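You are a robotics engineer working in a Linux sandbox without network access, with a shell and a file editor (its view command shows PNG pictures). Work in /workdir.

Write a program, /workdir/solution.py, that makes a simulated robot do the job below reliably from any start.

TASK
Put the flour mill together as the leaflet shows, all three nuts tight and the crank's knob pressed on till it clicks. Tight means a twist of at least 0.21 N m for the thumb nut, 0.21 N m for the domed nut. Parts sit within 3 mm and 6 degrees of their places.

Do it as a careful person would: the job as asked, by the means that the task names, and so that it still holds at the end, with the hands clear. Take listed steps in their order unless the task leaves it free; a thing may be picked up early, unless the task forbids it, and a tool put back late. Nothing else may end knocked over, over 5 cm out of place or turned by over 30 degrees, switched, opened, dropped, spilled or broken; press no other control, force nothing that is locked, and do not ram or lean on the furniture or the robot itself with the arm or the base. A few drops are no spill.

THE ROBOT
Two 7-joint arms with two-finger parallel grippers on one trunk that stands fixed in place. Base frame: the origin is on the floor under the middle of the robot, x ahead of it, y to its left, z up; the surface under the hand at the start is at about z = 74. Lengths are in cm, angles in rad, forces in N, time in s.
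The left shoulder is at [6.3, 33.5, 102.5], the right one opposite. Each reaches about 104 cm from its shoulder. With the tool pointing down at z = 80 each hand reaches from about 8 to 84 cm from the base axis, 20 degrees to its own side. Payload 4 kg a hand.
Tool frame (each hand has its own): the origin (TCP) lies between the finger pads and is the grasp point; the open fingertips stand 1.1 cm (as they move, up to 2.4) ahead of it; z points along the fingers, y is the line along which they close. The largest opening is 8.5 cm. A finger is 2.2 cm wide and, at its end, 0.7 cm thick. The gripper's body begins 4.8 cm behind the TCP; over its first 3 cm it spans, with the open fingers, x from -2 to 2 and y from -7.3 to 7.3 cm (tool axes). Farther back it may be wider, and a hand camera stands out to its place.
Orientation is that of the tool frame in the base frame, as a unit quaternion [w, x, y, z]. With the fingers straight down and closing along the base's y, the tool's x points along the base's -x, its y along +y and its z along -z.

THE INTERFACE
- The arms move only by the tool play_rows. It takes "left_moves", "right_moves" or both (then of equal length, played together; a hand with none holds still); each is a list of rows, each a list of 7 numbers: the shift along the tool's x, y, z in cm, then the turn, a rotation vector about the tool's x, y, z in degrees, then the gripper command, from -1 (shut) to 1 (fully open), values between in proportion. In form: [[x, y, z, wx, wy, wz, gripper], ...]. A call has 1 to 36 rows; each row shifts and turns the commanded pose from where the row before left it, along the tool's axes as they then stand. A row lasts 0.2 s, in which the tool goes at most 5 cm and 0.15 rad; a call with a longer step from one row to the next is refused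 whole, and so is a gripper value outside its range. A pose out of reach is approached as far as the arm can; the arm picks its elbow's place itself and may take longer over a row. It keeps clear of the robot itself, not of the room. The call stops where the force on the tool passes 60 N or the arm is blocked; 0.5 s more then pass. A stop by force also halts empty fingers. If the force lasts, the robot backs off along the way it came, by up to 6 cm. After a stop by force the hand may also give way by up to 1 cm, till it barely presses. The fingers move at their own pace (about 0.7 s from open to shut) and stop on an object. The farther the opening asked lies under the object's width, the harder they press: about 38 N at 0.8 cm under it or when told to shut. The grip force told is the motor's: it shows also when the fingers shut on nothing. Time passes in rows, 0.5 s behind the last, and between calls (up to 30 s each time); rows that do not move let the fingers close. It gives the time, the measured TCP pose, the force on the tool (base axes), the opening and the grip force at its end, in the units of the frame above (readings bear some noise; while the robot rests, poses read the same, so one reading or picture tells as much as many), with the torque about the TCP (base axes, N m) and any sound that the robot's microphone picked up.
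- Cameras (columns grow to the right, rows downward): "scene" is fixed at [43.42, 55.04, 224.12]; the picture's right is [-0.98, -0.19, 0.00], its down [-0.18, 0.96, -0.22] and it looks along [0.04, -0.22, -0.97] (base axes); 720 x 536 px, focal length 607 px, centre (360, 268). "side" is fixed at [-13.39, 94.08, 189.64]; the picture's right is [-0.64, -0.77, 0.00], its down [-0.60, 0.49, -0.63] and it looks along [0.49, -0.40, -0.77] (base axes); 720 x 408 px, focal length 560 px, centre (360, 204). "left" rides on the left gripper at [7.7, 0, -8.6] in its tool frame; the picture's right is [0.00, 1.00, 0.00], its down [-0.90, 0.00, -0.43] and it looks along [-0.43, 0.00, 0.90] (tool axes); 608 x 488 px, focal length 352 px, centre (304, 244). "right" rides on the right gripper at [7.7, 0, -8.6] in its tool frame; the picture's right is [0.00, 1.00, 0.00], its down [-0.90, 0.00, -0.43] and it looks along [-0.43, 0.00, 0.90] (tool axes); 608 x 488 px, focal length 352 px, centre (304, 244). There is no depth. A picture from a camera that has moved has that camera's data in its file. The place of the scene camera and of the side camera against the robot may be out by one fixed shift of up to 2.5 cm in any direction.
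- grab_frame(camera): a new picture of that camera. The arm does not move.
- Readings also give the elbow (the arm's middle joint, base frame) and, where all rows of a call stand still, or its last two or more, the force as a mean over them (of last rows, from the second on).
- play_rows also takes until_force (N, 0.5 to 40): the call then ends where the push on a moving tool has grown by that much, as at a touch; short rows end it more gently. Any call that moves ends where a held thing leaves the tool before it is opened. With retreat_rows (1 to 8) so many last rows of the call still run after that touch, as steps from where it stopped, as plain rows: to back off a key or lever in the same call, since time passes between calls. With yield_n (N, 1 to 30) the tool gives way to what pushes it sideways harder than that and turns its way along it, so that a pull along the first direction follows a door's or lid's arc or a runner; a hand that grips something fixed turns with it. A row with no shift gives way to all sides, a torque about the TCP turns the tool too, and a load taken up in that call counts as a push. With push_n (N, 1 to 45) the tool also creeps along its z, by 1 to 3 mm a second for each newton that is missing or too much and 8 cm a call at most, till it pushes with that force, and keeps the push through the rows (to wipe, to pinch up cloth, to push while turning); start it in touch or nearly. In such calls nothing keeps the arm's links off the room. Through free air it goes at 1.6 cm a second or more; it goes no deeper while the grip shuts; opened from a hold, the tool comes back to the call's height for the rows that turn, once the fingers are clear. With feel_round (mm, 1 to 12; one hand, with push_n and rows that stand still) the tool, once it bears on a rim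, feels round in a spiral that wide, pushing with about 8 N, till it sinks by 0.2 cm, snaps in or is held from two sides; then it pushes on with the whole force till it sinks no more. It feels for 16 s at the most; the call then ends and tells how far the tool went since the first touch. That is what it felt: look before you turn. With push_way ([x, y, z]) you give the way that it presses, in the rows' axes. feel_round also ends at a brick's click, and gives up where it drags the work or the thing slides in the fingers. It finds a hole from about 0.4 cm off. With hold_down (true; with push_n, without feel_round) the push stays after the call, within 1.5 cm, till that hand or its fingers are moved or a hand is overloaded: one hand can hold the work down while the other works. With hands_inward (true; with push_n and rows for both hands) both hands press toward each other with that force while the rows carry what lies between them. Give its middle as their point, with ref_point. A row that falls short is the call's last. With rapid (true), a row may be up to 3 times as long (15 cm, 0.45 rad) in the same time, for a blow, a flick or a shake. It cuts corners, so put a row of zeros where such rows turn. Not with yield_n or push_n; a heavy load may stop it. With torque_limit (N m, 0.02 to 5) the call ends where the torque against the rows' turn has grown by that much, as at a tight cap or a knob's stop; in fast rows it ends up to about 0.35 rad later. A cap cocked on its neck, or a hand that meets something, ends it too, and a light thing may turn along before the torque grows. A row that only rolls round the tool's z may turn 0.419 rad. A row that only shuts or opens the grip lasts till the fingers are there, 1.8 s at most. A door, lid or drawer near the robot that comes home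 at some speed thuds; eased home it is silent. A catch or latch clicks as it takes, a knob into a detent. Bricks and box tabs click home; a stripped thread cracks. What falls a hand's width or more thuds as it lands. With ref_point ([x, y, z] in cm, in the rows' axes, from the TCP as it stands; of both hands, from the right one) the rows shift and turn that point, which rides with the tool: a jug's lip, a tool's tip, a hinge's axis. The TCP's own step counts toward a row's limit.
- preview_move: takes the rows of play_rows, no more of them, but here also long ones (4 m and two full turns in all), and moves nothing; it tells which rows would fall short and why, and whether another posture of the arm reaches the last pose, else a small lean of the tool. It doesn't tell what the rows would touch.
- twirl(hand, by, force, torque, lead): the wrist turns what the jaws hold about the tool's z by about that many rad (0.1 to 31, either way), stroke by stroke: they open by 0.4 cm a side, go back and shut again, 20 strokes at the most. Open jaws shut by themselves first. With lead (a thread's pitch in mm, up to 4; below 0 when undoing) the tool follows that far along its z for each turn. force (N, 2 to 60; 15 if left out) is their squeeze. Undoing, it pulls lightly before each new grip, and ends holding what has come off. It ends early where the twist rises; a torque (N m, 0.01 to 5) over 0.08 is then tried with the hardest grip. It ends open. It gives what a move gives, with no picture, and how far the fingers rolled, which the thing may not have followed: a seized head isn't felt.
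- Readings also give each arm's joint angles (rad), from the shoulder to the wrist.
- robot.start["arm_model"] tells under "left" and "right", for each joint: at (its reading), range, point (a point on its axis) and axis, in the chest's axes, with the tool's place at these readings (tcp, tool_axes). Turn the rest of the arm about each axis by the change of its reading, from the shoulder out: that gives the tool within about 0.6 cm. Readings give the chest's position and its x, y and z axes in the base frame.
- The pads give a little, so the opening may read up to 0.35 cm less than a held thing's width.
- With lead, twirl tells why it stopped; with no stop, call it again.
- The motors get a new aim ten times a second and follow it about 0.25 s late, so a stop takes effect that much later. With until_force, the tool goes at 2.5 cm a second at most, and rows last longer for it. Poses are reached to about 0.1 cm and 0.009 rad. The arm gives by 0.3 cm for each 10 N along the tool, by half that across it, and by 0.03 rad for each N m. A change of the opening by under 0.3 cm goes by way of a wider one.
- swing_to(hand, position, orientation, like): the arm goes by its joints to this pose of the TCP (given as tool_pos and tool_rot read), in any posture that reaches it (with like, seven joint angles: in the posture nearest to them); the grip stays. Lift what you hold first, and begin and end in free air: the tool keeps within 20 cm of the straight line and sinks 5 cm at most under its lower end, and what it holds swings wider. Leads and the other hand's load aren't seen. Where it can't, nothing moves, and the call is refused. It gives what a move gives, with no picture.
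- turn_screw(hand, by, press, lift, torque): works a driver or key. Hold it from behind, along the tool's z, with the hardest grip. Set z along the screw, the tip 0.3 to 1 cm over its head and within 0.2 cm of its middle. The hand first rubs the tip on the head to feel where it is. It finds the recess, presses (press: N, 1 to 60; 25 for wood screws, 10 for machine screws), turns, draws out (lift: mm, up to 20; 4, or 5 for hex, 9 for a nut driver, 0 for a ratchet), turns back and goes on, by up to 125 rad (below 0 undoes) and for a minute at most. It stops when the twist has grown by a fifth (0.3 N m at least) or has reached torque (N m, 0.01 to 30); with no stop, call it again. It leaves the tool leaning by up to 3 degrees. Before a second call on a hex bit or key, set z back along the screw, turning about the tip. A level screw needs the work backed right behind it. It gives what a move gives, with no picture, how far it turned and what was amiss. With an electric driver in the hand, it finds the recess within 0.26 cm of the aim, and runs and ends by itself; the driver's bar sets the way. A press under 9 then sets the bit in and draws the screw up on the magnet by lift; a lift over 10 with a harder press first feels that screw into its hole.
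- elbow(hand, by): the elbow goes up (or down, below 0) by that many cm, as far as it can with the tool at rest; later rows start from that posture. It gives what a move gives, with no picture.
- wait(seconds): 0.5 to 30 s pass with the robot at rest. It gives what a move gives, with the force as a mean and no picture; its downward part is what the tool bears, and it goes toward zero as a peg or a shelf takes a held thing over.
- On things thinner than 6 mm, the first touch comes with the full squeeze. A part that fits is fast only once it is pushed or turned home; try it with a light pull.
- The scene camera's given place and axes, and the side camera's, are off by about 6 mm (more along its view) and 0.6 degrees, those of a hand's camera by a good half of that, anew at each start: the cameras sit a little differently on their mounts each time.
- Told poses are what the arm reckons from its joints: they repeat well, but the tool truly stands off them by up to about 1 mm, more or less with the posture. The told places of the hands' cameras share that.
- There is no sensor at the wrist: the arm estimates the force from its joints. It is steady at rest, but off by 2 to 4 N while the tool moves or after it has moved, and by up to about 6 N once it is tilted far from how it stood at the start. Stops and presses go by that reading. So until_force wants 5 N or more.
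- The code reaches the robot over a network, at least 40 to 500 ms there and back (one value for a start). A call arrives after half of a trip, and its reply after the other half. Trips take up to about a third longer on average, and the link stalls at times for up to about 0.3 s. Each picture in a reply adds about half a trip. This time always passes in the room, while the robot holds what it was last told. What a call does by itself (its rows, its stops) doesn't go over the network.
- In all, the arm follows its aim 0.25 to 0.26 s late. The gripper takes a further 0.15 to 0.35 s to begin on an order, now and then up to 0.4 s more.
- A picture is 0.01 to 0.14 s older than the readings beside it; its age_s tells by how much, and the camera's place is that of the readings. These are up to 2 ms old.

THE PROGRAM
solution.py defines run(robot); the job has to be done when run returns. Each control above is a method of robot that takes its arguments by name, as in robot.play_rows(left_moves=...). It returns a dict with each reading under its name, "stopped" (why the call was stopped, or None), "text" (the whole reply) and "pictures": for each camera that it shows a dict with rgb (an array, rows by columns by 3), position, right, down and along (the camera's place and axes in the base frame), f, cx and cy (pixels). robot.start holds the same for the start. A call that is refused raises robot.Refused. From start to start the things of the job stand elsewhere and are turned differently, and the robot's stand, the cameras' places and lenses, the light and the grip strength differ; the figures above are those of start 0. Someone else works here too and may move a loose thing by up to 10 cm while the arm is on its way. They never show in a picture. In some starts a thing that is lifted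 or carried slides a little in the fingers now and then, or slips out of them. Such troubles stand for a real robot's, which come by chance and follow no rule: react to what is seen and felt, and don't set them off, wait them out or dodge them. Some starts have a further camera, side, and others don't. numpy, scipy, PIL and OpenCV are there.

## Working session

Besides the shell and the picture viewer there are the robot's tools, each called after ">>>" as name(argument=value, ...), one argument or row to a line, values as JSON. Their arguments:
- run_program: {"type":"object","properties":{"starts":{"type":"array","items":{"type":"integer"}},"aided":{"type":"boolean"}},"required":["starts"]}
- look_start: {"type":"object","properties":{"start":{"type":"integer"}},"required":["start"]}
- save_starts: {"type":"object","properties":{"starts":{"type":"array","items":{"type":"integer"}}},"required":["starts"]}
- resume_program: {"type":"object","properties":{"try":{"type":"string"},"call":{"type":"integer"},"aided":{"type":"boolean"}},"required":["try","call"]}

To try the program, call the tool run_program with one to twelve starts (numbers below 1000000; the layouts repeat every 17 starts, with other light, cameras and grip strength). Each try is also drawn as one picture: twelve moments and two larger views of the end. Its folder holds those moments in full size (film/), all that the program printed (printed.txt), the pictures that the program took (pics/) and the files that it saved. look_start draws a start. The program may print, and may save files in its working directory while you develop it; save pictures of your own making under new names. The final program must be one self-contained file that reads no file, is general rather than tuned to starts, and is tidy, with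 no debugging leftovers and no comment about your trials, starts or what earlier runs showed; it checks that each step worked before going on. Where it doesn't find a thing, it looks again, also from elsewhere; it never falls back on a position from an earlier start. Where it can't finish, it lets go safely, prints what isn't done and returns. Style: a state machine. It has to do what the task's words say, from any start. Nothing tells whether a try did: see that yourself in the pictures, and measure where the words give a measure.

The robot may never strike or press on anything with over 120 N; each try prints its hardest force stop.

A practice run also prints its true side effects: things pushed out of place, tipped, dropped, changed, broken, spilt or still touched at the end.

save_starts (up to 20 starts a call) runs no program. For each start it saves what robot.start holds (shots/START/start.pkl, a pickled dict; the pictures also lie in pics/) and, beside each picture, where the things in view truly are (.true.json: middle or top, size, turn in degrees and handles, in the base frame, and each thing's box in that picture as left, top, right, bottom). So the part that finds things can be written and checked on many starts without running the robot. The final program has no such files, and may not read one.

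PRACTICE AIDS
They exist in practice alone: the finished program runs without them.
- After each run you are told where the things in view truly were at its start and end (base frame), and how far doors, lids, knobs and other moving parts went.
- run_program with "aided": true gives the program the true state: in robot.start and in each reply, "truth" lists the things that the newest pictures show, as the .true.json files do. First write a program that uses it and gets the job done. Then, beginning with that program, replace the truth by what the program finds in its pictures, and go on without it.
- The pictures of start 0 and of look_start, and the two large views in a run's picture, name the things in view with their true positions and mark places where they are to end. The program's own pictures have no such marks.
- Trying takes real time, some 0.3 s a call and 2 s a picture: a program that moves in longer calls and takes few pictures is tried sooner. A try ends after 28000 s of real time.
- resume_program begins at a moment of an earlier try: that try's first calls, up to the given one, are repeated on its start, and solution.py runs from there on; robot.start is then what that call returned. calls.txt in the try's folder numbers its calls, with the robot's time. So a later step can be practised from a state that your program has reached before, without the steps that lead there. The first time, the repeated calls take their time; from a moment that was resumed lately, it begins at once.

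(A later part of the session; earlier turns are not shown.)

```bash
cd /workdir && cat src/70_job.py
```

```text
# ---------------------------------------------------------------- the job

class State(Enum):
    SURVEY = auto()
    CHOOSE = auto()
    SEARCH = auto()
    APPROACH = auto()
    PICK = auto()
    SET_DOWN = auto()
    CARRY = auto()
    INSERT = auto()
    STEADY = auto()
    TIGHTEN = auto()
    PRESS = auto()
    RELEASE = auto()
    SHUT = auto()
    CHECK = auto()
    RECOVER = auto()
    FINISH = auto()
    END = auto()


TOUCH = 7.0
PITCH = 0.125
THIN_WALL = 0.5
# A nut is tightened as far as the grip allows, in N m for each N of it, but to within these limits.
TORQUE_PER_GRIP, TORQUES = 0.0135, (0.25, 0.42)
# How many setbacks, and how many states in all, one step of the leaflet may take.
PATIENCE, STAMINA = 9, 140
# The heights over its seat between which a part is led from the mill's axis to the mouth as it was seen.
BENDS = {LOWER_STONE: (0, 13), WORM: (0, 11), UPPER_STONE: (0, 11), CASE: (3.2, 4.2), BUSH: (1.2, 2.7)}
TWIRL_ROOM = [post(3.5, 98, 104), post(7.3, 103.5, 109), post(10.5, 108.5, 135)]


class Job(Bench):
    """The state machine. Each state is the method of its name, which returns the next state."""

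    def __init__(self, robot):
        super().__init__(robot)
        self.setbacks = self.effort = 0
        self.lead_in = np.zeros(3)
        self.picked_at = None
        self.hover_level = 0.0

    def run(self):
        state = State.SURVEY
        while state is not State.END:
            self.effort += 1
            if self.setbacks > PATIENCE + 3 or self.effort > STAMINA:
                state = State.FINISH
            try:
                state = getattr(self, state.name.lower())()
            except Setback as setback:
                print(f'{state.name.lower()}, {self.part.kind.name if self.part else "mill"}: {setback}')
                self.setbacks += 1
                state = State.RECOVER

    # ---- motions that the states share

    def bring(self, pose, lane):
        """The best way to hold the part at a pose: the tool's pose there, and the posture for hovering."""
        for option in self.ways_to(pose, lane) or self.ways_to(pose, lane, -0.15):
            return pose @ option.grasp.tool, option.posture
        raise Setback('the hand has no room to put it there')

    def resting_place(self):
        """A free spot of the tray where the hand can set its part down upright, or else where it was picked."""
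        kind = self.part.kind
        for spot in free_spots(self.tray, kind, self.solids()):
            for yaw in range(0, kind.period or 1, 30):
                pose = self.tray @ shift(*spot[:2], BOARD) @ turn('z', yaw)
                room = clearance(self.solids(), moved(pose, kind.shape.points) + 0.7 * UP)
                if room > 0.6 and self.ways_to(pose, STRAIGHT_UP):
                    return pose
        pose = self.picked_at @ self.held
        points = moved(inverse(self.tray) @ pose, kind.shape.points)
        return shift(z=max((ground_level(points) - points[:, 2]).max(), 0)) @ pose

    def vantage(self, hover, posture):
        """A pose beside the hovering one from which the camera sees the mouth past the part, and its posture."""
        hand, part, solids = self.hand, self.part, self.obstacles(self.hand)
        middle = self.seat[:3, 3] + self.way * part.stroke
        mouth, choices = middle + np.mgrid[-0.6:0.7:0.6, -0.6:0.7:0.6, -2.4:0.1:0.8].reshape(3, -1).T, []
        for reach, yaw in [(0, 0), *itertools.product((2.5, 4.5, 6.5), range(0, 360, 45))]:
            aside = shift(*moved(turn('z', yaw), [reach, 0, 0])) @ hover
            bent, view = hand.chain.polished(posture, aside), hand.prospect(aside)
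            shown = view.shows(mouth, [solid.at(aside @ self.held) for solid in part.kind.shape.solids], 20)
            is_free = hand.gaps(np.linspace(bent, posture, 5), solids).min() > 1
            if reach == 0 or is_free and np.isfinite(hand.chain.strain(bent)):
                choices.append((shown.mean() - 0.02 * reach - 0.004 * angle(view.eye - middle, UP), aside, bent))
        return max(choices, key=lambda each: each[0])[1:]

    @property
    def goal(self):
        """The seat, turned as nearly like the held part as the part's shape allows."""
        yaw, period = heading(inverse(self.seat) @ self.carried), self.part.kind.period
        return self.seat @ turn('z', yaw - (wrapped(yaw, period) if period > 30 else 0))

    def line_at(self, height):
        """The pose that the held part should have at a height over its seat."""
        share = np.interp(height, BENDS.get(self.part.kind, (-2, -1)), (0, 1))
        return shift(*self.way * height + share * self.lead_in) @ self.goal

    def tool_at(self, height):
        return self.line_at(height) @ inverse(self.held)

    def feed(self, arrival):
        """Moves the part on until it is at its seat or something holds it up."""
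        end, stalls = 0 if self.part.kind is DRAWER else -0.3, 0
        while stalls < 2 and self.height > 0.15 and self.holds():
            before = self.height
            stopped = self.hand.slide(self.tool_at(before - 4 if before > 5 else end), 0.2, until_force=TOUCH)
            stalls = stalls + 1 if self.height > before - 0.15 else 0
            if stopped and stalls and self.height < arrival:
                break

    def wiggle(self, caught, reach):
        """Lifts a part that has caught, sets it straight, and lowers it while it swings to and fro across the spot."""
        hand, kind = self.hand, self.part.kind
        hand.slide(shift(*0.3 * self.way) @ hand.pose)
        hand.slide(self.tool_at(caught + 0.25), 0.3, until_force=10)
        yaw, poses = reach * (18 if kind in KEYED else 4 if kind in (BRIDGE, DRAWER) else 0), []
        for row in range(34):
            across = self.mill @ turn('y', 90 * self.part.way[0]) @ turn('z', 11 * row + 400 * reach)
            pose = self.line_at(caught + 0.05 - 0.021 * row) @ turn('z', yaw * np.sin(0.76 * row))
            poses.append(shift(*across[:3, 0] * reach * np.sin(row * np.pi / 3)) @ pose @ inverse(self.held))
        hand.follow(poses, until_force=10)

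    def let_go(self):
        if self.held is not None:
            self.part.last_seen = moved(self.carried, self.part.kind.shape.centre)
        self.held, self.hand.load = None, np.zeros((0, 4))
        self.hand.grip(self.hand.width + 0.9)

    def draw_back(self):
        """Takes the hand gently back up to where it hovered; tells whether it got there."""
        hand = self.hand
        if self.held is not None and self.part.kind is DRAWER and self.is_started(self.carried):
            if hand.slide(shift(*self.way * (self.part.stroke + 1 - self.height)) @ hand.pose, 0.5, until_force=10):
                return False
        for _ in range(2):
            if hand.pose[2, 3] < self.hover_level - 1:
                hand.slide(shift(z=self.hover_level - hand.pose[2, 3]) @ hand.pose, 0.5, until_force=12)
        if hand.pose[2, 3] < self.hover_level - 1:
            return False
        self.hover_level = 0.0
        return True

    def leave(self):
        """Lets go and takes the hand away."""
        for attempt in range(3):
            if attempt or self.held is not None or not self.hand.opening:
                self.let_go()
            if self.draw_back():
                return
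        raise Setback('the hand does not come free')

    # ---- the states

    def survey(self):
        """Finds the mill, calibrates the hand cameras on it and finds all parts."""
        pictures = self.link.robot.start['pictures']
        camera = 'side' if 'side' in pictures and self.setbacks % 2 else 'scene'
        if self.setbacks:
            pictures = self.link.call('grab_frame', camera=camera)['pictures']
        rough = rough_mill(View(pictures[camera]))
        if rough is None:
            raise Setback('the tray does not show')
        self.tray = self.mill = rough
        first = self.views_of(self.left, [OVERVIEW])
        for view in first:
            self.tray = self.mill = sweep(view, MILL, self.mill, (6, 6, 0, 0, 0, 4), (0.25, 1), pivot=self.mill)
        views = [first + self.views_of(self.left, LOOKOUTS['left']), self.views_of(self.right, LOOKOUTS['right'])]
        if min(map(len, views)) < 3:
            raise Setback('the hands cannot get a view of it')
        self.calibrate(views)
        self.identify(views[0] + views[1], self.parts)
        self.unseen, self.setbacks = [], 0
        return State.CHOOSE

    def choose(self):
        """Takes the next step of the leaflet, unless a part must first be fetched from behind the growing mill."""
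        if not self.loose or self.setbacks > PATIENCE:
            return State.FINISH
        if not self.the(SPINDLE).fitted:
            finished = [solid.at(self.mill @ part.seat) for part in self.parts[2:] for solid in part.kind.shape.solids]
            for self.part in self.loose[1:]:
                if (self.part.pose is not None and clearance(finished, self.part.centre[None], enough=15) < 15
                        and not self.planner(finished).start and self.planner().start):
                    return State.APPROACH
        self.part = self.loose[0]
        return State.SEARCH if self.part.pose is None else State.APPROACH

    def search(self):
        """Looks for the part on the mill and round where it was last seen, and then all over the table."""
        part, hand = self.part, self.hand
        self.unseen, part.pose = [uncharted(part.kind.shape.high[2])], None
        if part.last_seen is not None and np.linalg.norm(np.cross(part.last_seen - self.seat[:3, 3], self.way)) < 7:
            part.pose = self.find_started() if part is self.loose[0] else None
        if part.last_seen is not None and part.pose is None:
            x, y, _ = moved(inverse(self.tray), part.last_seen)
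            lookouts = [((x + dx, y + dy, BOARD), 30, None, (5, 15, 25, 35)) for dx in (-5, 5) for dy in (-5, 5)]
            self.identify(self.views_of(hand, lookouts), [part])
        if part.pose is None or part.doubts(part.pose) % 2 or self.setbacks % 3 == 2:
            hands = self.hand, self.other(self.hand)
            views = [view for each in hands for view in self.views_of(each, LOOKOUTS[each.name])]
            self.identify(views, self.loose, Finder.CONCEIVABLE)
        self.unseen = []
        if part.pose is None:
            raise Setback('it is nowhere to be seen')
        if self.is_started(part.pose) and self.height_of(part.pose) < 0.35 and not part.to_fasten:
            return State.SHUT if part.kind is DRAWER else State.CHECK
        return State.CHOOSE

    def approach(self):
        """Chooses a grasp, hovers over the part, or a neighbour that is in its way, and looks at it closely."""
        self.move = self.next_move()
        self.part.last_seen = self.part.centre
        if self.move.hand is None:
            self.part.missed_at.append(self.part.pose)
            raise Setback('no grasp suits it')
        self.use(self.move.hand)
        hand, part, option = self.hand, self.part, self.move.option
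        planned = part.pose @ option.grasp.tool
        self.draw_back()
        hand.travel(shift(*self.way_out()[-1]) @ planned, self.obstacles(hand), option.posture, option.opening)
        self.hover_level = hand.pose[2, 3]
        if distance(hand.pose, planned) > HOVER + 1:
            hand.slide(shift(z=HOVER) @ planned, 0.5, until_force=8)
        view = hand.look()
        pose = self.measure(view, part.pose, 1.2)
        if pose is None:
            part.missed_at.append(part.pose)
            raise Setback('it is no longer where it was')
        if part.doubts(pose) < 2 and self.is_other_way_up(view, pose):
            part.missed_at += [pose, pose]
            raise Setback('it lies the other way up')
        part.pose = settled(part.kind, pose)
        return State.PICK if np.abs(planned - part.pose @ option.grasp.tool).max() < 0.45 else State.APPROACH

    def pick(self):
        """Takes hold of the part and lifts it, unless it can go on from where it is."""
        hand, part, grasp = self.hand, self.part, self.move.option.grasp
        tool = self.picked_at = part.pose @ grasp.tool
        part.failed_grasps.append(tool)
        over_rim = shift(*2.2 * part.pose[:3, 2]) @ tool
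        stops = [over_rim, tool] if grasp.width < THIN_WALL and part.pose[2, 2] < 0.99 else [tool]
        hand.move(placed(tool, [*stops[0][:2, 3], tool[2, 3] + HOVER - 1]))
        for stop in stops:
            hand.ease(stop)
        hand.move(tool)
        hand.grip(0)
        if not self.holds():
            part.missed_at.append(part.pose)
            raise Setback('the fingers missed it')
        held = inverse(hand.pose) @ part.pose
        held[1, 3] = inverse(grasp.tool)[1, 3]
        self.take(held)
        part.pose = None
        if self.move.target is None and self.is_started(self.carried):
            return State.INSERT
        hand.move(shift(z=self.hover_level - hand.pose[2, 3]) @ hand.pose, step=1.2)
        if not self.inspect_load(hand.look(), is_known=False):
            raise Setback('it does not sit in the fingers as it should')
        part.failed_grasps.pop()
        return State.CARRY if self.move.target is None else State.SET_DOWN

    def set_down(self):
        """Rests the part on a free spot, to take it anew."""
        hand, held = self.hand, self.held
        tool, posture = self.bring(self.move.target, STRAIGHT_UP)
        hand.travel(shift(z=HOVER) @ tool, self.obstacles(hand), posture)
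        self.hover_level = hand.pose[2, 3]
        is_seen = self.inspect_load(hand.look())
        if self.has_slid(held):
            return State.SET_DOWN
        target = tool @ held
        tool = target @ inverse(self.held)
        hand.slide(shift(z=0.6) @ tool, 0.5, until_force=8)
        hand.slide(shift(z=-0.1 if is_seen else BOARD + 2 - tool[2, 3]) @ tool, 0.12, until_force=TOUCH)
        if self.move.topples:
            self.let_go()
            hand.slide(hand.pose @ shift(z=-3), 0.5, until_force=10)
        self.leave()
        self.part.pose = target
        return State.SEARCH if self.move.topples else State.CHOOSE

    def carry(self):
        """Brings the part before its seat, measures both in one picture and lines them up."""
        hand, part, held = self.hand, self.part, self.held
        tool, posture = self.bring(self.seat, self.lane)
        aside, posture = self.vantage(shift(*self.lane[-1]) @ tool, posture)
        hand.travel(aside, self.obstacles(hand), posture)
        self.hover_level, view = hand.pose[2, 3], hand.look()
        if not self.inspect_load(view):
            raise Setback('it does not sit in the fingers as it should')
        if self.has_slid(held):
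            return State.CARRY
        self.track(view)
        self.lead_in, self.link.sounds = self.sight_mouth(view), ''
        hand.move(shift(*self.lane[-1] - self.way * part.stroke) @ self.tool_at(part.stroke))
        hand.ease(self.tool_at(part.stroke + 1))
        hand.slide(self.tool_at(part.stroke + 0.5))
        return State.INSERT

    def insert(self):
        """Feeds the part to its seat, or a nut to its thread, and looks whether it got there."""
        kind, catches = self.part.kind, []
        arrival = 1.15 if kind in (*NUTS, DRAWER) else 0.7 if kind is KNOB else 0.45
        for _ in range(8):
            self.feed(arrival)
            view = self.hand.look()
            self.inspect_load(view)
            caught = ((moved(self.carried, kind.shape.core) - moved(self.goal, kind.shape.core)) @ self.way).max()
            if (self.height if self.part.to_fasten else caught) < arrival:
                return {THUMB_NUT: State.TIGHTEN, DOMED_NUT: State.STEADY, KNOB: State.PRESS}.get(kind, State.RELEASE)
            repeats = sum(caught > earlier - 0.5 for earlier in catches)
            if repeats > 2 or angle(self.carried[:3, 2], UP) > 25:
                break
            catches.append(caught)
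            self.track(view)
            self.wiggle(max(each for each in catches if each < caught + 0.3), 0.25 + 0.12 * repeats)
        raise Setback('it does not go on')

    def steady(self):
        """Holds the crank by its pin with the other hand, so that the spindle cannot turn with the domed nut."""
        helper, crank = self.other(self.hand), self.the(CRANK)
        pin = shift(CRANK_ARM, 0, 1.2)
        solids = self.solids(crank) + [solid.at(self.mill) for solid in TWIRL_ROOM]
        found = options(helper, CRANK_PIN.grasps, crank.pose @ pin, line(0 * UP, 3 * UP), solids, (2.2,))
        if not found:
            raise Setback('the other hand does not reach the crank')
        tool = pin @ found[0].grasp.tool
        helper.travel(shift(z=3) @ crank.pose @ tool, self.obstacles(helper), found[0].posture, found[0].opening)
        self.sight_crank(helper.look(), self.hand.solids())
        self.helper = helper
        helper.move(crank.pose @ tool, step=0.5)
        helper.grip(0)
        if helper.width < 0.3:
            raise Setback('the other hand missed the crank')
        return State.TIGHTEN

    def tighten(self):
        """Screws the nut down, with the tool on the thread's axis, until it takes the torque."""
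        hand, grasp = self.hand, self.move.option.grasp
        nut = self.line_at(self.height) @ turn('z', heading(inverse(self.held) @ inverse(grasp.tool)))
        tool, torque = nut @ grasp.tool, float(np.clip(TORQUE_PER_GRIP * hand.read('grip_force'), *TORQUES))
        if distance(tool, hand.pose) > 0.25 or angle(tool[:3, 2], hand.pose[:3, 2]) > 2:
            hand.grip(hand.width + 0.8)
            hand.move(tool, step=0.4)
            self.take(inverse(hand.pose) @ nut)
        height = self.height
        for stint in range(8):
            turns, why = hand.twirl(2, torque, PITCH)
            height = max(min(height - turns * PITCH, self.height), 0.2)
            if 'torque' in why and height < 0.5:
                self.part.to_fasten = False
                return State.RELEASE
            if 'torque' in why:
                height -= hand.twirl(-1, torque, -PITCH)[0] * PITCH
            elif 'nothing' in why:
                raise Setback(why)
            if not -0.05 < self.height - height < 0.15:
                hand.slide(shift(z=height - self.height) @ hand.pose)
            if stint > 3:
                torque = max(0.85 * torque, TORQUES[0])
        raise Setback('it does not get tight')

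    def press(self):
        """Presses the knob on until it clicks, and swings the crank to where the leaflet shows it."""
        hand, crank = self.hand, self.the(CRANK)
        forces = [14, 18, 24]
        while not any(sound in self.link.sounds for sound in ('snap', 'click')):
            if not forces:
                raise Setback('it does not click')
            hand.push(-UP, forces.pop(0), 10)
        self.part.to_fasten = False
        hand.slide(shift(z=0.25) @ hand.pose)
        swing = self.mill @ turn('z', heading(self.mill @ crank.seat @ inverse(crank.pose))) @ inverse(self.mill)
        hand.slide(swing @ hand.pose, 0.3, until_force=10)
        crank.pose = swing @ crank.pose
        return State.RELEASE

    def release(self):
        self.part.pose = self.line_at(0)
        self.hover_level = max(self.hover_level, self.hand.pose[2, 3] + HOVER)
        self.leave()
        return State.SHUT if self.part.kind is DRAWER else State.CHECK

    def shut(self):
        """Pushes a drawer that stands ajar home by its knob."""
        hand, back = self.hand, self.way * (DRAWER_AJAR + 1.7)
        lane = np.vstack([line(0 * UP, back), line(back, back + HOVER * UP)])
        found = options(hand, DRAWER_PUSH.grasps, self.home, lane, self.solids(self.part), (0.01,), 0.1)
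        if not found:
            raise Setback('the hand has no room to shut it')
        tool = self.home @ found[0].grasp.tool
        hand.travel(shift(*lane[-1]) @ tool, self.obstacles(hand), found[0].posture, 0)
        self.hover_level = hand.pose[2, 3]
        hand.ease(shift(*back) @ tool)
        hand.slide(shift(*self.way * 0.8) @ tool, 0.3, until_force=10)
        hand.slide(shift(*self.way * -0.3) @ tool, 0.1, until_force=TOUCH)
        self.part.pose = self.home
        hand.move(shift(*lane[-1]) @ tool)
        return State.CHECK

    def check(self):
        """Looks whether the part has stayed where it belongs."""
        part, view = self.part, self.hand.look()
        self.track(view)
        pose = self.measure(view, placed(part.pose, self.home[:3, 3]), 0.6)
        if pose is None:
            raise Setback('it is not in its place')
        part.pose = pose
        if part.kind is DRAWER and self.height_of(pose) > 0.25 - DRAWER_AJAR:
            raise Setback('it is not quite shut')
        part.fitted, self.setbacks, self.effort = True, 0, 0
        return State.CHOOSE

    def recover(self):
        """Draws back from a failed step. A part that is still held is tried again or set down; a lost one is sought."""
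        goes_on = self.setbacks <= PATIENCE
        if self.part is None:
            return State.SURVEY if goes_on else State.FINISH
        if self.held is not None and not self.holds():
            print(f'The {self.part.kind.name} has left the fingers.')
        elif self.held is not None and self.draw_back():
            self.use(self.hand)
            if self.move.target is None and self.setbacks % 2 and goes_on:
                return State.CARRY
            self.move = self.move._replace(target=self.resting_place(), topples=False)
            return State.SET_DOWN
        self.leave()
        return State.SEARCH if goes_on else State.FINISH

    def finish(self):
        """Puts down what is still held, takes the hands clear and tells what is not done."""
        for hand in [self.hand, self.other(self.hand)] if self.hand else []:
            try:
                if self.held is not None:
                    self.hover_level = hand.pose[2, 3]
                    hand.slide(shift(z=TABLE - hand.pose[2, 3]) @ hand.pose, 0.4, until_force=TOUCH)
                    self.leave()
                self.dismiss_helper()
                self.park(hand)
            except Setback as setback:
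                print(f'finish: {setback}')
        if self.loose:
            print('Not done:', ', '.join(part.kind.name for part in self.loose))
        else:
            print('The mill is put together.')
        return State.END


def run(robot):
    Job(robot).run()
```

```bash
cd /workdir && cat src/50_hand.py src/60_planner.py
```

```text
# ---------------------------------------------------------------- the hands

WIDEST = 8.5
ARM_RADIUS = 5.0
CAMERA_MOUNT = shift(7.7, 0, -8.6) @ turn('y', -25.51) @ turn('z', 90)
TRUNK = [box(-15, 16, -52, 52, 0, 76), post(4, 74, 230, -9)]


def finger_joints(opening):
    """The (y, z) of a finger's linkage: inner pivot, inner hinge, outer hinge, outer bend."""
    hinge = np.array([opening / 2 + 0.78, tip_reach(opening) - 4.45])
    swing = np.arcsin(3.76 / 5.715) - np.arcsin((opening / 2 - 0.49) / 5.715) - 0.12
    bend = np.array([3.06, -8.3]) + 3.17 * np.array([np.cos(swing), np.sin(swing)])
    return np.array([1.27, -7.7]), hinge, hinge + [1.75, -0.65], bend


def hand_balls(opening):
    """Balls that fill the hand, as rows of x, y, z and radius in the tool frame; the pads come first."""
    half, tip = opening / 2, tip_reach(opening)
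    pivot, hinge, outer, bend = finger_joints(opening)
    side = [(x, half + 0.35, tip - back, 0.35) for x in (-0.75, 0, 0.75) for back in (0.38, 1.1, 1.9, 2.7, 3.4)]
    side += [(0, half + 0.75, tip - back, 0.7) for back in (1.9, 2.8, 3.7)]
    side += [(x, *spot, 0.65) for x in (-1.35, 0, 1.35) for spot in np.linspace(hinge, pivot, 5)[:4]]
    side += [(x, *spot, 0.8) for x in (-0.6, 0.6) for spot in np.linspace(outer, bend, 4)]
    side += [(x, 0.9, -5.8, 1.0) for x in (-1, 1)]
    side += [(0, 2, -8, 2), (-4.3, 0.9, -9.5, 1.5), (6.3, 3.2, -14.7, 2.1)]
    balls = [(x, sign * y, z, radius) for x, y, z, radius in side for sign in (1, -1)]
    balls += [(2.6, 0, -9.8, 1.4), (5.5, 0, -11.2, 1.1), (8.2, 0, -10.0, 1.9), (6.3, 0, -14.7, 2.1)]
    return np.array(balls + [(0, 0, z, 4.3) for z in (-12, -16, -21, -26, -31)])


def hand_solids(opening):
    """Boxes round what the hand's own camera sees of it, in the tool frame."""
    half, tip = opening / 2, tip_reach(opening)
    pivot, hinge, outer, _ = finger_joints(opening)
    solids = [box(-2, 2, -1.7, 1.7, -8, -4.75)]
    for sign in (1, -1):
        solids += [box(-1.2, 1.2, sign * (half - 0.08), sign * (half + 0.85), tip - 3.85, tip + 0.08),
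                   box(-0.8, 0.8, sign * half, sign * (half + 1.5), tip - 4.5, tip - 0.6)]
        for a, b, width in ((pivot, hinge, 2.0), (outer, hinge, 1.4)):
            lean = np.degrees(np.arctan2(sign * (a[0] - b[0]), b[1] - a[1]))
            pose = shift(0, sign * (a[0] + b[0]) / 2, (a[1] + b[1]) / 2) @ turn('x', lean)
            solids.append(Solid(pose, [width, 0.7, np.linalg.norm(b - a) / 2 + 0.65]))
    return solids


def quaternion(pose):
    return np.roll(Rotation.from_matrix(pose[:3, :3]).as_quat(), 1).tolist()


class Link:
    """The line to the robot; keeps the newest readings and the sounds that were heard."""

    def __init__(self, robot):
        self.robot, self.readings, self.sounds = robot, robot.start, ''

    def call(self, control, **arguments):
        try:
            reply = getattr(self.robot, control)(**arguments)
        except self.robot.Refused as refusal:
            raise Setback(f'{control} was refused: {refusal}') from refusal
        if 'time_s' in reply:
            self.readings = reply
            self.sounds += str(reply.get('heard') or '')
        return reply


class Hand:
    """One arm with its gripper and camera.

    Its poses are reckoned from the camera's told place, so that they agree with what the camera measures.
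    """

    def __init__(self, link, name):
        self.link, self.name = link, name
        self.chain = Chain(link.robot.start['arm_model'][name], np.array(link.readings['chest position']))
        x, y, _ = self.chain.shoulder
        self.body = [post(7.5, 74, 112, x, -y), post(5.5, 74, 96, x, y), *TRUNK]
        self.correction = np.eye(4)
        self.offset = np.zeros(3)
        self.lens = View(link.robot.start['pictures'][name])
        self.opening = WIDEST
        self.load = np.zeros((0, 4))
        self.lag = np.eye(4)

    def read(self, what):
        return np.array(self.link.readings[f'{self.name}_{what}'], float)

    @property
    def pose(self):
        pose = shift(*(self.read('tool_pos') + self.offset))
        pose[:3, :3] = Rotation.from_quat(np.roll(self.read('tool_rot'), -1)).as_matrix()
        return pose

    @property
    def aimed(self):
        """The pose that the arm was last told to take; a touch or the joints' steps keep the tool off it."""
        return self.pose @ self.lag

    @aimed.setter
    def aimed(self, pose):
        miss = distance(pose, self.pose)
        self.lag = inverse(self.pose) @ blend(pose, self.pose, 0.2 if miss < 0.15 else float(miss > 1.5))

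    @property
    def width(self):
        return float(self.read('gripper_width'))

    def look(self):
        view = View(self.link.call('grab_frame', camera=self.name)['pictures'][self.name], self.correction)
        view.tool = view.told @ inverse(CAMERA_MOUNT)
        view.blockers = [solid.at(view.tool) for solid in hand_solids(self.width)]
        self.offset = self.offset + view.tool[:3, 3] - self.pose[:3, 3]
        return view

    def prospect(self, tool):
        """Stands for the view from a tool pose, to tell what would show in it."""
        view = copy.copy(self.lens)
        view.pose = tool @ CAMERA_MOUNT @ self.correction
        view.blockers = [solid.at(tool) for solid in hand_solids(self.width)]
        return view

    def solids(self):
        """The arm and hand as obstacles for the other arm."""
        _, points, tool = (value[0] for value in self.chain.links(self.read('joint angles')[None]))
        solids = [box(-5.5, 10, -4.6, 4.6, -17, -8).at(tool), box(-2, 2, -7.3, 7.3, -9, -2.5).at(tool)]
        solids += [solid.at(tool) for solid in hand_solids(self.width)]
        for a, b in ((1, 3), (3, 5), (5, 6)):
            along = points[b] - points[a]
            pose = placed(twist(unit(np.cross(UP, along)) * np.radians(angle(UP, along))), points[a])
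            solids.append(post(ARM_RADIUS, -4, np.linalg.norm(along) + 4).at(pose))
        return solids

    def follow(self, poses, **options):
        """Plays one row for each pose; tells whether it was stopped."""
        for first in range(0, len(poses), 36):
            chunk = [self.aimed, *poses[first:first + 36]]
            rows = [[*(inverse(a) @ b)[:3, 3].round(4).tolist(), *np.degrees(rotation_between(a, b)).round(4).tolist(),
                     2 * self.opening / WIDEST - 1] for a, b in zip(chunk, chunk[1:])]
            stopped = self.link.call('play_rows', **{f'{self.name}_moves': rows}, **options)['stopped']
            if stopped:
                passed = [blend(a, b, share) for a, b in zip(chunk, chunk[1:]) for share in np.linspace(0, 1, 9)]
                self.aimed = min(passed, key=lambda pose: distance(pose, self.pose))
                return True
            self.aimed = chunk[-1]
        return False

    def slide(self, target, step=2.0, **options):
        """Moves in a straight line, in touch with something or not; tells whether it was stopped."""
        start = self.aimed
        turning = np.linalg.norm(rotation_between(start, target))
        count = 1 + int(max(distance(start, target) / step, turning / min(0.12, 0.2 * step)))
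        shares = np.arange(1, count + 1) / count
        if step > 1:
            shares = np.r_[shares[:-1], 1 - 0.3 / count, 1]
        return self.follow([blend(start, target, share) for share in shares], **options)

    def move(self, target, step=2.0):
        """Moves in a straight line through free air."""
        for _ in range(3):
            stopped = self.slide(target, step) or np.linalg.norm(self.read('ft_force')) > 20
            if stopped or distance(self.pose, target) < 0.2:
                break
            self.aimed = self.pose
        if stopped or distance(self.pose, target) > 1:
            raise Setback(f'the {self.name} hand stopped short')

    def ease(self, target):
        """Moves in a straight line close to things, ready to stop at a touch."""
        if self.slide(target, 0.5, until_force=8) and distance(self.pose, target) > 0.25:
            raise Setback(f'the {self.name} hand stopped short')

    def push(self, way, force, rows=3):
        """Presses along a direction of the base frame for so many rows."""
        self.follow([self.aimed] * rows, push_n=force, push_way=(way @ self.pose[:3, :3]).tolist())
        self.aimed = self.pose

    def grip(self, opening):
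        self.opening = float(np.clip(opening, 0, WIDEST))
        self.follow([self.aimed])

    def twirl(self, turns, torque, pitch):
        """Screws what stands between the fingers on, and ends open; tells the turns made and why it stopped early."""
        reply = self.link.call('twirl', hand=self.name, by=2 * np.pi * turns, torque=torque, lead=10 * pitch)
        self.opening, self.aimed = self.width, self.pose
        return reply.get('fingers rolled', 0) / (2 * np.pi), reply['stopped'] or ''

    def gaps(self, postures, solids):
        """For each posture, the room round the arm, the hand and its load."""
        arm, tool = self.chain.balls(postures)
        balls = np.vstack([hand_balls(max(self.width, self.opening)), self.load])
        centres = moved(tool, balls[:, :3])
        upper_arm = np.concatenate([arm[:, :4], np.tile(self.chain.shoulder, (len(arm), 1, 1))], 1)
        own = np.linalg.norm(centres[:, :, None] - upper_arm[:, None], axis=3).min(2) - balls[:, 3] - ARM_RADIUS
        return np.min([clearance(solids, arm, ARM_RADIUS), own.min(1) - 1,
                       clearance(solids + self.body, centres, balls[:, 3])], 0)

    def reach(self, paths, solids, margin=0.25):
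        """For paths of tool poses, [path, step], the cost of the best posture and that posture."""
        count, steps = paths.shape[:2]
        postures = self.chain.postures(paths.reshape(-1, 4, 4)).reshape(count, steps, -1, 7)
        cost = self.chain.strain(postures, 0.08 + margin / 4).max(1)
        cost[np.abs(np.diff(postures, axis=1)).max((1, 3), initial=0) > 1.3] = np.inf
        cost += (0.5 if len(self.load) else 0.25) * np.abs(postures[:, 0] - self.read('joint angles')).max(-1)
        costs, best = np.full(count, np.inf), np.zeros((count, 7))
        for choice in np.argsort(cost, 1).T[:12]:
            todo = np.flatnonzero(np.isinf(costs) & np.isfinite(cost[np.arange(count), choice]))
            if len(todo):
                arm = self.chain.balls(postures[todo, :, choice[todo]].reshape(-1, 7))[0][:, :11]
                room = clearance(solids + self.body[:1], arm.reshape(len(todo), -1, 3), ARM_RADIUS)
                todo = todo[room > 2 + 4 * margin]
                costs[todo], best[todo] = cost[todo, choice[todo]], postures[todo, 0, choice[todo]]
        return costs, best

    def route(self, goal, solids):
        """Postures to swing through, without touching anything and if possible without tipping the load, or None."""
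        start = self.read('joint angles')
        tight = np.minimum(self.gaps(np.array([start, goal]), solids) - 0.1, 0.3)
        verticals = self.chain.links(np.array([start, goal]))[2][:, 2, :3]

        def is_clear(a, b, widening, tipping):
            postures = np.linspace(a, b, 3 + int(np.abs(b - a).max() / 0.03))
            tilts = np.arccos(np.clip(self.chain.links(postures)[2][:, 2, :3] @ verticals.T, -1, 1))
            if len(self.load) and np.degrees(tilts.sum(1).max()) > angle(*verticals) + 2 * tipping:
                return False
            away = np.linalg.norm(postures[:, None] - [start, goal], axis=2)
            return np.all(self.gaps(postures, solids) > np.minimum((tight + widening * away).min(1), 2.5))

        def raised(posture, height):
            pose = self.chain.links(posture[None])[2][0]
            inward = unit((self.chain.shoulder - pose[:3, 3]) * [1, 1, 0])
            for pull in (0, 5, 10) if height > pose[2, 3] + 1 else ():
                above = shift(*pull * inward + (height - pose[2, 3]) * UP) @ pose
                choices = self.chain.postures(above[None])[0]
                costs = np.linalg.norm(choices - posture, axis=1) + 0.05 * self.chain.strain(choices)
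                if np.isfinite(costs.min()):
                    return self.chain.polished(choices[costs.argmin()], above)
            return posture

        routes, climb, descent, random = [[]], [start], [goal], np.random.default_rng(0)
        for height in (90, 97, 104, 111, 118):
            climb, descent = climb + [raised(climb[-1], height)], [raised(descent[0], height)] + descent
            routes += [[descent[0]], [climb[-1]], [climb[-1], descent[0]], climb + descent]
        for spread, level in itertools.product(np.linspace(0.05, 0.45, 12), (0, 2, 3, 4, 5)):
            middle = (climb[level] + descent[-1 - level]) / 2 + random.normal(0, spread, 7)
            middle = np.clip(middle, self.chain.low + 0.2, self.chain.high - 0.2)
            routes.append([*climb[:level + 1], middle, *descent[-1 - level:]])
        for limits, route in itertools.product(((5, 25), (1, 35), (0.2, 180)), routes):
            stops = [start, *route, goal]
            swings = [(a, b) for a, b in zip(stops, stops[1:]) if np.abs(b - a).max() > 0.002]
            if all(is_clear(a, b, *limits) for a, b in swings):
                return [stop for a, b in swings for stop in self.legs(a, b)]
        return None

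    def legs(self, start, goal):
        """Splits a swing until the tool keeps near the straight line in each leg."""
        way = self.chain.links(np.linspace(start, goal, 9))[2][:, :3, 3]
        if np.linalg.norm(way - np.linspace(way[0], way[-1], 9), axis=1).max() < 4.5:
            return [goal]
        return self.legs(start, (start + goal) / 2) + self.legs((start + goal) / 2, goal)

    def swing(self, posture, pose):
        """Goes by the joints to a pose or, if that is refused, by rows; tells whether the arm took the posture."""
        try:
            stopped = self.link.call('swing_to', hand=self.name, position=(pose[:3, 3] - self.offset).tolist(),
                                     orientation=quaternion(pose), like=posture.tolist())['stopped']
            self.aimed = pose
        except Setback:
            poses = [self.aimed]
            for each in self.chain.links(np.linspace(self.read('joint angles'), posture, 300))[2]:
                if distance(poses[-1], each) > 2 or np.linalg.norm(rotation_between(poses[-1], each)) > 0.08:
                    poses.append(each)
            stopped = self.follow([*poses[1:], pose, pose])
        if stopped or distance(self.pose, pose) > 1:
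            raise Setback(f'the {self.name} arm stopped short')
        return np.abs(self.read('joint angles') - posture).max() < 0.3

    def travel(self, target, solids, posture=None, opening=None):
        """Swings the arm to a tool pose, round the solids, and sets the fingers to an opening."""
        if opening is not None and opening < self.opening:
            self.grip(opening)
        if posture is None:
            (cost,), (posture,) = self.reach(target[None, None], solids)
            if np.isinf(cost):
                raise Setback(f'the {self.name} arm does not reach')
        for _ in range(4):
            stops = self.route(self.chain.polished(posture, target), solids)
            if stops is None:
                self.slide(shift(z=4) @ self.pose, 0.5, until_force=8)
            elif all(self.swing(stop, self.chain.links(stop[None])[2][0]) for stop in stops[:-1]):
                break
        else:
            raise Setback(f'the {self.name} arm has no clear way')
        if stops:
            self.swing(stops[-1], target)
        if opening is not None and opening > self.opening:
            self.grip(opening)


# ---------------------------------------------------------------- choosing grasps

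# A grasp that works at one place: the fingers' opening, and the posture in which to hover before it.
Option = namedtuple('Option', 'cost grasp opening posture')
# A pick with one hand, where to set the part down (None means its seat), and whether it is to topple there.
Move = namedtuple('Move', 'cost hand option target topples', defaults=[False])
NO_MOVE = Move(np.inf, None, None, None)
# Attitudes from which a long, flat part falls upright; the gentler ones come first.
TOPPLING = [turn('x', 45), turn('x', -45)], [turn('y', -60)]
HOVER = 6.0
STRAIGHT_UP = line(0 * UP, HOVER * UP)


def options(hand, grasps, pose, lane, solids, slacks=(2.2, 0.8), margin=0.25):
    """The grasps of a part at a pose from which the hand can draw back through the offsets of `lane`."""
    tools = pose @ np.array([grasp.tool for grasp in grasps])
    widths = np.array([grasp.width for grasp in grasps])
    costs = np.array([grasp.cost for grasp in grasps]) + 6 * np.abs(tools[:, 2, 1])
    costs += 0.15 * np.maximum(-np.sign(hand.chain.shoulder[1]) * (tools[:, 1, 3] - 25 * tools[:, 1, 2]) - 15, 0)
    openings = np.zeros(len(grasps))
    sensible = (tools[:, 2, 2] < 0.1) & (np.abs(tools[:, 2, 1]) < [grasp.slope for grasp in grasps])
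    for width, (rank, slack) in itertools.product(set(widths), enumerate(slacks)):
        rows = np.flatnonzero(sensible & (widths == width) & (openings == 0))
        balls = np.vstack([hand_balls(min(width + slack, WIDEST)), hand_balls(width)])
        pads = balls[:, 3] < 0.4
        room = np.full(len(grasps), 1.5)
        for offset in lane:
            centres = moved(tools[rows], balls[:, :3]) + offset
            room[rows] = np.minimum(room[rows], clearance(solids + hand.body, centres[:, ~pads], balls[~pads, 3], 1.5))
            pad_room = clearance(solids, centres[:, pads], balls[pads, 3], 0.5) + 0.17
            rows = rows[np.minimum(room[rows], pad_room) > margin]
        openings[rows] = min(width + slack, WIDEST)
        beside = clearance(solids, moved(tools[rows], balls[pads, :3]) + 0.4 * UP, balls[pads, 3], 0.5)
        costs[rows] += 1.5 * rank + 1.2 * (1.5 - room[rows]) ** 2 + 8 * (0.5 - beside)
    rows = np.flatnonzero(openings)
    if not len(rows):
        return []
    strains, postures = hand.reach(np.stack([shift(*lane[-1]) @ tools[rows], tools[rows]], 1), solids, margin)
    return sorted((Option(costs[row] + strain, grasps[row], openings[row], posture)
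                   for row, strain, posture in zip(rows, strains, postures) if np.isfinite(strain)),
                  key=lambda option: option.cost)


def free_spots(tray, kind, solids, away_from=None):
    """Roomy spots of the tray, those near the mill's front first; away from points, they keep off that front too."""
    spots = np.array([(x, y, BOARD + 1.3) for x in (-15, -12, -8, -4, 0) for y in range(-38, 39, 2)])
    standing = [solid for solid in solids if solid.pose[2, 3] > BOARD]
    room = clearance(standing, moved(tray, spots)[:, None], enough=3.5 + kind.shape.size / 2)
    merit = room - 0.1 * np.abs(spots[:, 1])
    if away_from is not None:
        gaps = np.linalg.norm(moved(tray, spots)[:, None] - away_from, axis=2).min(1)
        merit[np.minimum(np.abs(spots[:, 1]) - 11, gaps - 6) < kind.shape.size / 2] = -np.inf
    for _ in range(4):
        best = spots[merit.argmax()]
        merit[np.linalg.norm(spots - best, axis=1) < 7] = -np.inf
        yield best


class Planner:
    """Finds the next move that brings a part nearer to its seat: straight there, or to a free spot of the tray."""

    def __init__(self, hands, tray, part, way_out, seat, lane, solids):
        self.hands, self.tray, self.kind, self.solids = hands, tray, part.kind, solids
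        self.attitude = placed(part.pose, 0)
        spots = np.vstack([thinned(self.kind.shape.points, 150), self.kind.shape.core[:50]])
        clear = {}
        for grasp in self.kind.grasps:
            if grasp.family not in clear:
                balls = hand_balls(grasp.width)
                balls = balls[balls[:, 2] < -2]
                gaps = np.linalg.norm(moved(grasp.tool, balls[:, :3])[:, None] - spots, axis=2) - balls[:, 3:]
                clear[grasp.family] = gaps.min() > 0.1
        self.grasps = [grasp for grasp in self.kind.grasps if clear[grasp.family]]
        failures = [sum(np.abs(part.pose @ grasp.tool - tool).max() < 0.45 for tool in part.failed_grasps)
                    for grasp in self.grasps]
        grasps = [grasp._replace(cost=grasp.cost + 3 * count ** 2) for grasp, count in zip(self.grasps, failures)]
        slacks, margin = ((2.2, 0.8, 0.45), -0.05) if part.doubts(part.pose) else ((2.2, 0.8), 0.25)
        self.start = self.place(part.pose, grasps, way_out, slacks, margin)
        firm = [grasp for grasp in self.grasps
                if grasp.cost < FETCH_ONLY and (self.kind not in NUTS or grasp.tool[2, 2] < -0.99)]
        self.seat = self.place(seat, firm, lane, (0.8,))

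    def place(self, pose, grasps=None, lane=STRAIGHT_UP, slacks=(2.2, 0.8), margin=0.25):
        """The best option at a pose for each hand and each distinct way to hold the part."""
        return {(hand, option.grasp.family, option.grasp.spin % (self.kind.period or 1)): option for hand in self.hands
                for option in options(hand, grasps or self.grasps, pose, lane, self.solids, slacks, margin)[::-1]}

    @staticmethod
    def link(first, second, target=None, onward=0.0):
        moves = [Move(first[key].cost + second[key].cost + onward, key[0], first[key], target)
                 for key in first if key in second and np.isfinite(onward)]
        return min(moves, key=lambda move: move.cost, default=NO_MOVE)

    def stages(self, spot, attitudes, yaws=range(0, 360, 45)):
        """The part resting at a spot of the tray in each of the attitudes, with its options there."""
        shape, found = self.kind.shape, []
        for attitude, yaw in itertools.product(attitudes, yaws):
            pose = turn('z', yaw) @ attitude @ shift(*-shape.centre)
            pose = self.tray @ shift(*spot[:2], BOARD - moved(pose, shape.points)[:, 2].min()) @ pose
            if clearance(self.solids, moved(pose, shape.points) + 0.7 * UP) > 0.6:
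                found.append((pose, self.place(pose)))
        return found

    def set_down(self, spot, aside):
        """The best move to a spot: to stand upright, or else half way there, to topple, or just as the part lies."""
        period, lying, all_round = self.kind.period, self.kind.lying, range(0, 360, 45)
        unturned = max([np.eye(4), *lying, turn('x', 180)], key=lambda each: each[2] @ self.attitude[2])
        tiers = [([np.eye(4)], range(0, period or 1, 30 if period == 90 else 45), False), (lying[:1], all_round, False),
                 *((attitudes, all_round, True) for attitudes in TOPPLING if period > 90),
                 ([unturned], all_round, False)]
        later = []
        for attitudes, yaws, topples in tiers:
            moves, reached = [], []
            for pose, place in self.stages(spot, attitudes, yaws):
                if pose[2, 2] > 0.999:
                    onward = 0 if aside else self.link(place, self.seat).cost
                elif topples:
                    onward = 12 + 10 * abs(pose[2, 0])
                else:
                    onward = 0.6 * min((self.link(place, then).cost + rest for then, rest in later), default=np.inf)
                moves.append(self.link(self.start, place, pose, onward + 5)._replace(topples=topples))
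                reached.append((place, onward + 5))
            if any(move.hand for move in moves):
                return min(moves, key=lambda move: move.cost)
            later += reached
        return NO_MOVE

    def next_move(self, away_from=None, is_started=False):
        """A part that is only to be taken away from some points, or is not upright, is set down on the tray first."""
        aside = away_from is not None
        is_ready = self.attitude[2, 2] > 0.999 or is_started or self.kind is SPINDLE
        best = self.link(self.start, {} if aside else self.seat, onward=0 if is_ready else 25)
        for spot in free_spots(self.tray, self.kind, self.solids, away_from):
            if best.cost < (11 if best.target is None else 23) or not self.start:
                break
            best = min(best, self.set_down(spot, aside), key=lambda move: move.cost)
        return best
```

```bash
cd /workdir && export OMP_NUM_THREADS=1 OPENBLAS_NUM_THREADS=1; cat tools/ends.py; cat tools/build.sh; cat exp/dbg.py; cat tools/c3.py; cat tools/c2.py; ls runs | tail -12
```

```text
from off import *
ims=[]
for r in sorted(glob.glob(f'runs/{int(sys.argv[1]):03d}_start*')):
    v=lv(sorted(glob.glob(r+'/v*.pkl'))[-1]); ims.append(label(overlay(v,[],320,box=(*v.project(moved(v.d['mill'],[0,-4,99])),230)),r[9:]))
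show(ims,5)
#!/bin/bash
cd /workdir; cat src/*.py exp/dbg.py $1 > solution.py; python -c "import ast;ast.parse(open('solution.py').read())"; date


# ======== debug wrapper
import pickle, time, traceback, sys
np.set_printoptions(suppress=True,precision=2,linewidth=200)
_D=dict(n=0,job=None,calls=0,state='')
_log=open('log.txt','w'); _full=open('full.txt','w'); _fits=open('fits.pkl','wb')
def log(*a): print(*a,file=_log,flush=True)
def _m(p):
    j=_D['job']; return moved(inverse(j.mill),p) if j and j.mill is not None else np.array(p)
def _name(shape): return next((k for k,v in globals().items() if v is shape or getattr(v,'shape',None) is shape),'?')
_call=Link.call
def _c(self,control,**a):
    _D['calls']+=1
    t0=time.time(); r=_call(self,control,**a); _D['w'+control]=_D.get('w'+control,0)+time.time()-t0
    if control=='grab_frame': _D['truth']=r.get('truth'); return r
    print('#',_D['calls'],control,r['text'],file=_full,flush=True)
    h=a.get('hand') or ('left' if 'left_moves' in a else 'right'); hand=getattr(_D['job'],h)
    o={k:v for k,v in a.items() if k not in('left_moves','right_moves','position','orientation','like','hand','push_way')}
    rows=a.get(h+'_moves'); known=('left','right','chest','time_s','stopped','text','pictures','truth')
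    log(f"  #{_D['calls']} {r['time_s']:.0f}s {h[0]} {control[:5]}{len(rows) if rows else ''}",o or '',_m(hand.pose[:3,3]),'F',np.round(hand.read('ft_force')).astype(int),'w',hand.width,
        ('part %s'%_m((hand.pose@_D['job'].held)[:3,3])) if _D['job'].held is not None else '','TOUCH' if 'as much as was asked' in (r['stopped'] or '') else r['stopped'] or '',{k:v for k,v in r.items() if not k.startswith(known)} or '')
    return r
Link.call=_c
_look=Hand.look
def _l(self):
    v=_look(self); _D['n']+=1; v.n=_D['n']; j=_D['job']; t=_D.get('truth'); t=t.get('things') if isinstance(t,dict) else t
    pickle.dump(dict(png=cv2.imencode('.png',v.rgb)[1],told=v.told,pose=v.pose,focal=v.focal,middle=v.middle,tag=self.name[0]+_D['state'],width=self.width,mill=j.mill,truth=t,held=j.held),open(f"v{v.n:03d}.pkl",'wb'))
    log(f"  look v{v.n} call {_D['calls']}",*[f"TRUE {_m(x['centre'])} yaw {x['yaw']} tilt {x['tilt']} z {x['foot_top_z']}" for x in t or [] if j.part and j.part.kind.name in x['name']])
    return v
Hand.look=_l
_fit=fit
def fit(views,shape,pose,spreads,solids=(),*a,**k):
    p,s=_fit(views,shape,pose,spreads,solids,*a,**k); who=sys._getframe(1).f_code.co_name
    if who=='refit': who=sys._getframe(2).f_code.co_name
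    if who not in('sightings','tried','fit_held'):
        log(f"    fit {who} {_name(shape)} sup {s:.2f} c {_m(moved(p,shape.centre))} d {moved(p,shape.centre)-moved(pose,shape.centre)} rot {np.degrees(rotation_between(pose,p)).round(1)} yaw {heading(p):.1f} tilt {angle(p[:3,2],UP):.1f}")
        pickle.dump((views[-1].n,_D['state'],who,_name(shape),pose,p,s),_fits); _fits.flush()
    return p,s
_fh=fit_held
def fit_held(view,kind,pose,*a):
    p,s=_fh(view,kind,pose,*a); shape=kind.shape
    log(f"    fit inspect_load {_name(shape)} sup {s:.2f} c {_m(moved(p,shape.centre))} d {moved(p,shape.centre)-moved(pose,shape.centre)} rot {np.degrees(rotation_between(pose,p)).round(1)} yaw {heading(p):.1f} tilt {angle(p[:3,2],UP):.1f}")
    pickle.dump((view.n,_D['state'],'inspect_load',_name(shape),pose,p,s),_fits); _fits.flush()
    return p,s
_lk=likeness
def likeness(*a):
    s=_lk(*a)
    if sys._getframe(1).f_code.co_name!='sightings': log(f'    likeness {s:.2f}')
    return s
_sg=Finder.sightings
def _s2(self,parts,taken):
    R=_sg(self,parts,taken); k=parts[0].kind
    if _D['state']!='survey' and _D['job'].part in parts or k is DOMED_NUT: log('    seen',k.name,*[f'{sc:.2f} {_m(moved(q,k.shape.centre)).round(1)} t{angle(q[:3,2],UP):.0f} |' for sc,q in sorted(R,key=lambda x:-x[0])[:3]])
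    return R
Finder.sightings=_s2
_wg=Job.wiggle
def _w(self,c,r): log(f'    wiggle at {c:.2f} reach {r:.2f}'); return _wg(self,c,r)
Job.wiggle=_w
def _wrap(name):
    f=getattr(Job,name)
    def g(self):
        _D['job']=self; _D['state']=name
        log(f"{name.upper()} {self.part.kind.name if self.part else ''} cpu {time.process_time():.0f}",{k:round(v) for k,v in _D.items() if k[0]=='w'} if name in('choose','finish') else '')
        try: r=f(self)
        except Setback as e: log('!! SETBACK',name,self.part.kind.name if self.part else '',e); raise
        except Exception: log('!! '+traceback.format_exc()); raise
        if name=='approach' and self.move: m=self.move; log(f"    move {m.hand.name} cost {m.cost:.1f} fam {m.option.grasp.family[1:]} w {m.option.grasp.width} spin {m.option.grasp.spin} open {m.option.opening:.1f} ->",None if m.target is None else (_m(m.target[:3,3]),round(heading(m.target)),round(angle(m.target[:3,2],UP))))
        if name=='carry': log('    lead_in',self.lead_in)
        if name in('survey','search'):
            for p in self.parts:
                if not p.fitted and (name=='survey' or p is self.part or p.pose is None): log('    found',p.kind.name,None if p.pose is None else (_m(p.centre),round(angle(p.pose[:3,2],UP))))
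        if name in('survey','search','check','set_down'):
            pickle.dump(dict(mill=self.mill,tray=self.tray,corr=[h.correction for h in self.hands],poses=[p.pose for p in self.parts],fitted=[p.fitted for p in self.parts],read={k:v for k,v in self.link.readings.items() if k!='pictures'},arm=self.link.robot.start['arm_model']),open(f"s{_D['calls']:04d}.pkl",'wb'))
        return r
    setattr(Job,name,g)
for _s in State:
    if _s is not State.END: _wrap(_s.name.lower())
import sys; sys.path.insert(0,'/workdir/tools')
from off import *
r='runs/015_start205'; s=pickle.load(open(sorted(glob.glob(r+'/s0*.pkl'))[6],'rb')); parts=leaflet()
for p,q,f in zip(parts,s['poses'],s['fitted']): p.pose=q; p.fitted=f
views=[lv(f'{r}/v{n:03d}.pkl') for n in range(80,99)]
loose=[p for p in parts if not p.fitted]; taken=[x for p in parts if p.fitted for x in p.solids]
F=Finder(views,s['tray'],[box(-6.3,6.3,-9.7,9.7,BOARD,DECK-.1).at(s['mill']),LEAFLET.at(s['tray'])])
sg=Finder.sightings
def s2(self,parts,taken):
    R=sg(self,parts,taken); k=parts[0].kind
    print(k.name,*[f"{sc:.2f} {moved(inverse(s['mill'])@q,k.shape.centre).round(1)} t{angle(q[:3,2],UP):.0f} |" for sc,q in sorted(R,key=lambda x:-x[0])[:3]]); return R
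Finder.sightings=s2
F.find(loose,taken,.25)
row=np.abs(F.spots-[-15,0,0])[:,:2].sum(1).argmin(); print(F.choice[row]+80,F.valid[row])
P=s['mill']@shift(-15,.07,75.2)@turn('z',60); ims=[]
for i in F.choice[row]:
    v=views[i]; p,su=fit([v],LOWER_STONE.shape,P,(.3,.3,.05,1,1,10)); px=sample(cv2.blur(v.rgb,(3,3)),v.project(moved(p,LOWER_STONE.shape.core))[None])
    print(i+80,su,likeness([v],LOWER_STONE,p,su,()),np.median(cv2.cvtColor(np.float32(px)/255,cv2.COLOR_RGB2HSV)[0],0))
import sys; sys.path.insert(0,'/workdir/tools')
from off import *
D=pickle.load(open('v/colours.pkl','rb')); K={p.kind.name:p.kind for p in leaflet()}
def hsv(px):
    t=cv2.cvtColor(np.float32(px).reshape(1,-1,3)/255,cv2.COLOR_RGB2HSV)[0]; t[:,0]=(t[:,0]+30)%360-30; return t
def share(px,col): t=hsv(px); return np.any([np.all((t>=lo)&(t<=hi),1) for lo,hi in col],0).mean()
if __name__=='__main__':
  for name,k in K.items():
    for tag in 'sa':
        E=[d for d in D if d[3]==name and d[4]==tag]; s=np.array([share(d[5],k.mark[1]) for d in E]); M=np.array([np.median(hsv(d[5]),0) for d in E])
        if len(E): print(f'{name[:9]:9}',tag,len(E),'share pct1,5,25,50',np.percentile(s,[1,5,25,50]).round(2),'<.25:',f'{(s<.25).mean():.2f}','H',np.percentile(M[:,0],[1,50,99]).round(0),'S',np.percentile(M[:,1],[1,50,99]).round(2),'V',np.percentile(M[:,2],[1,50,99]).round(2))
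014_start47
014_start48
015_start101
015_start136
015_start205
015_start308
015_start411
015_start49
015_start514
015_start617
015_start720
015_start823
```

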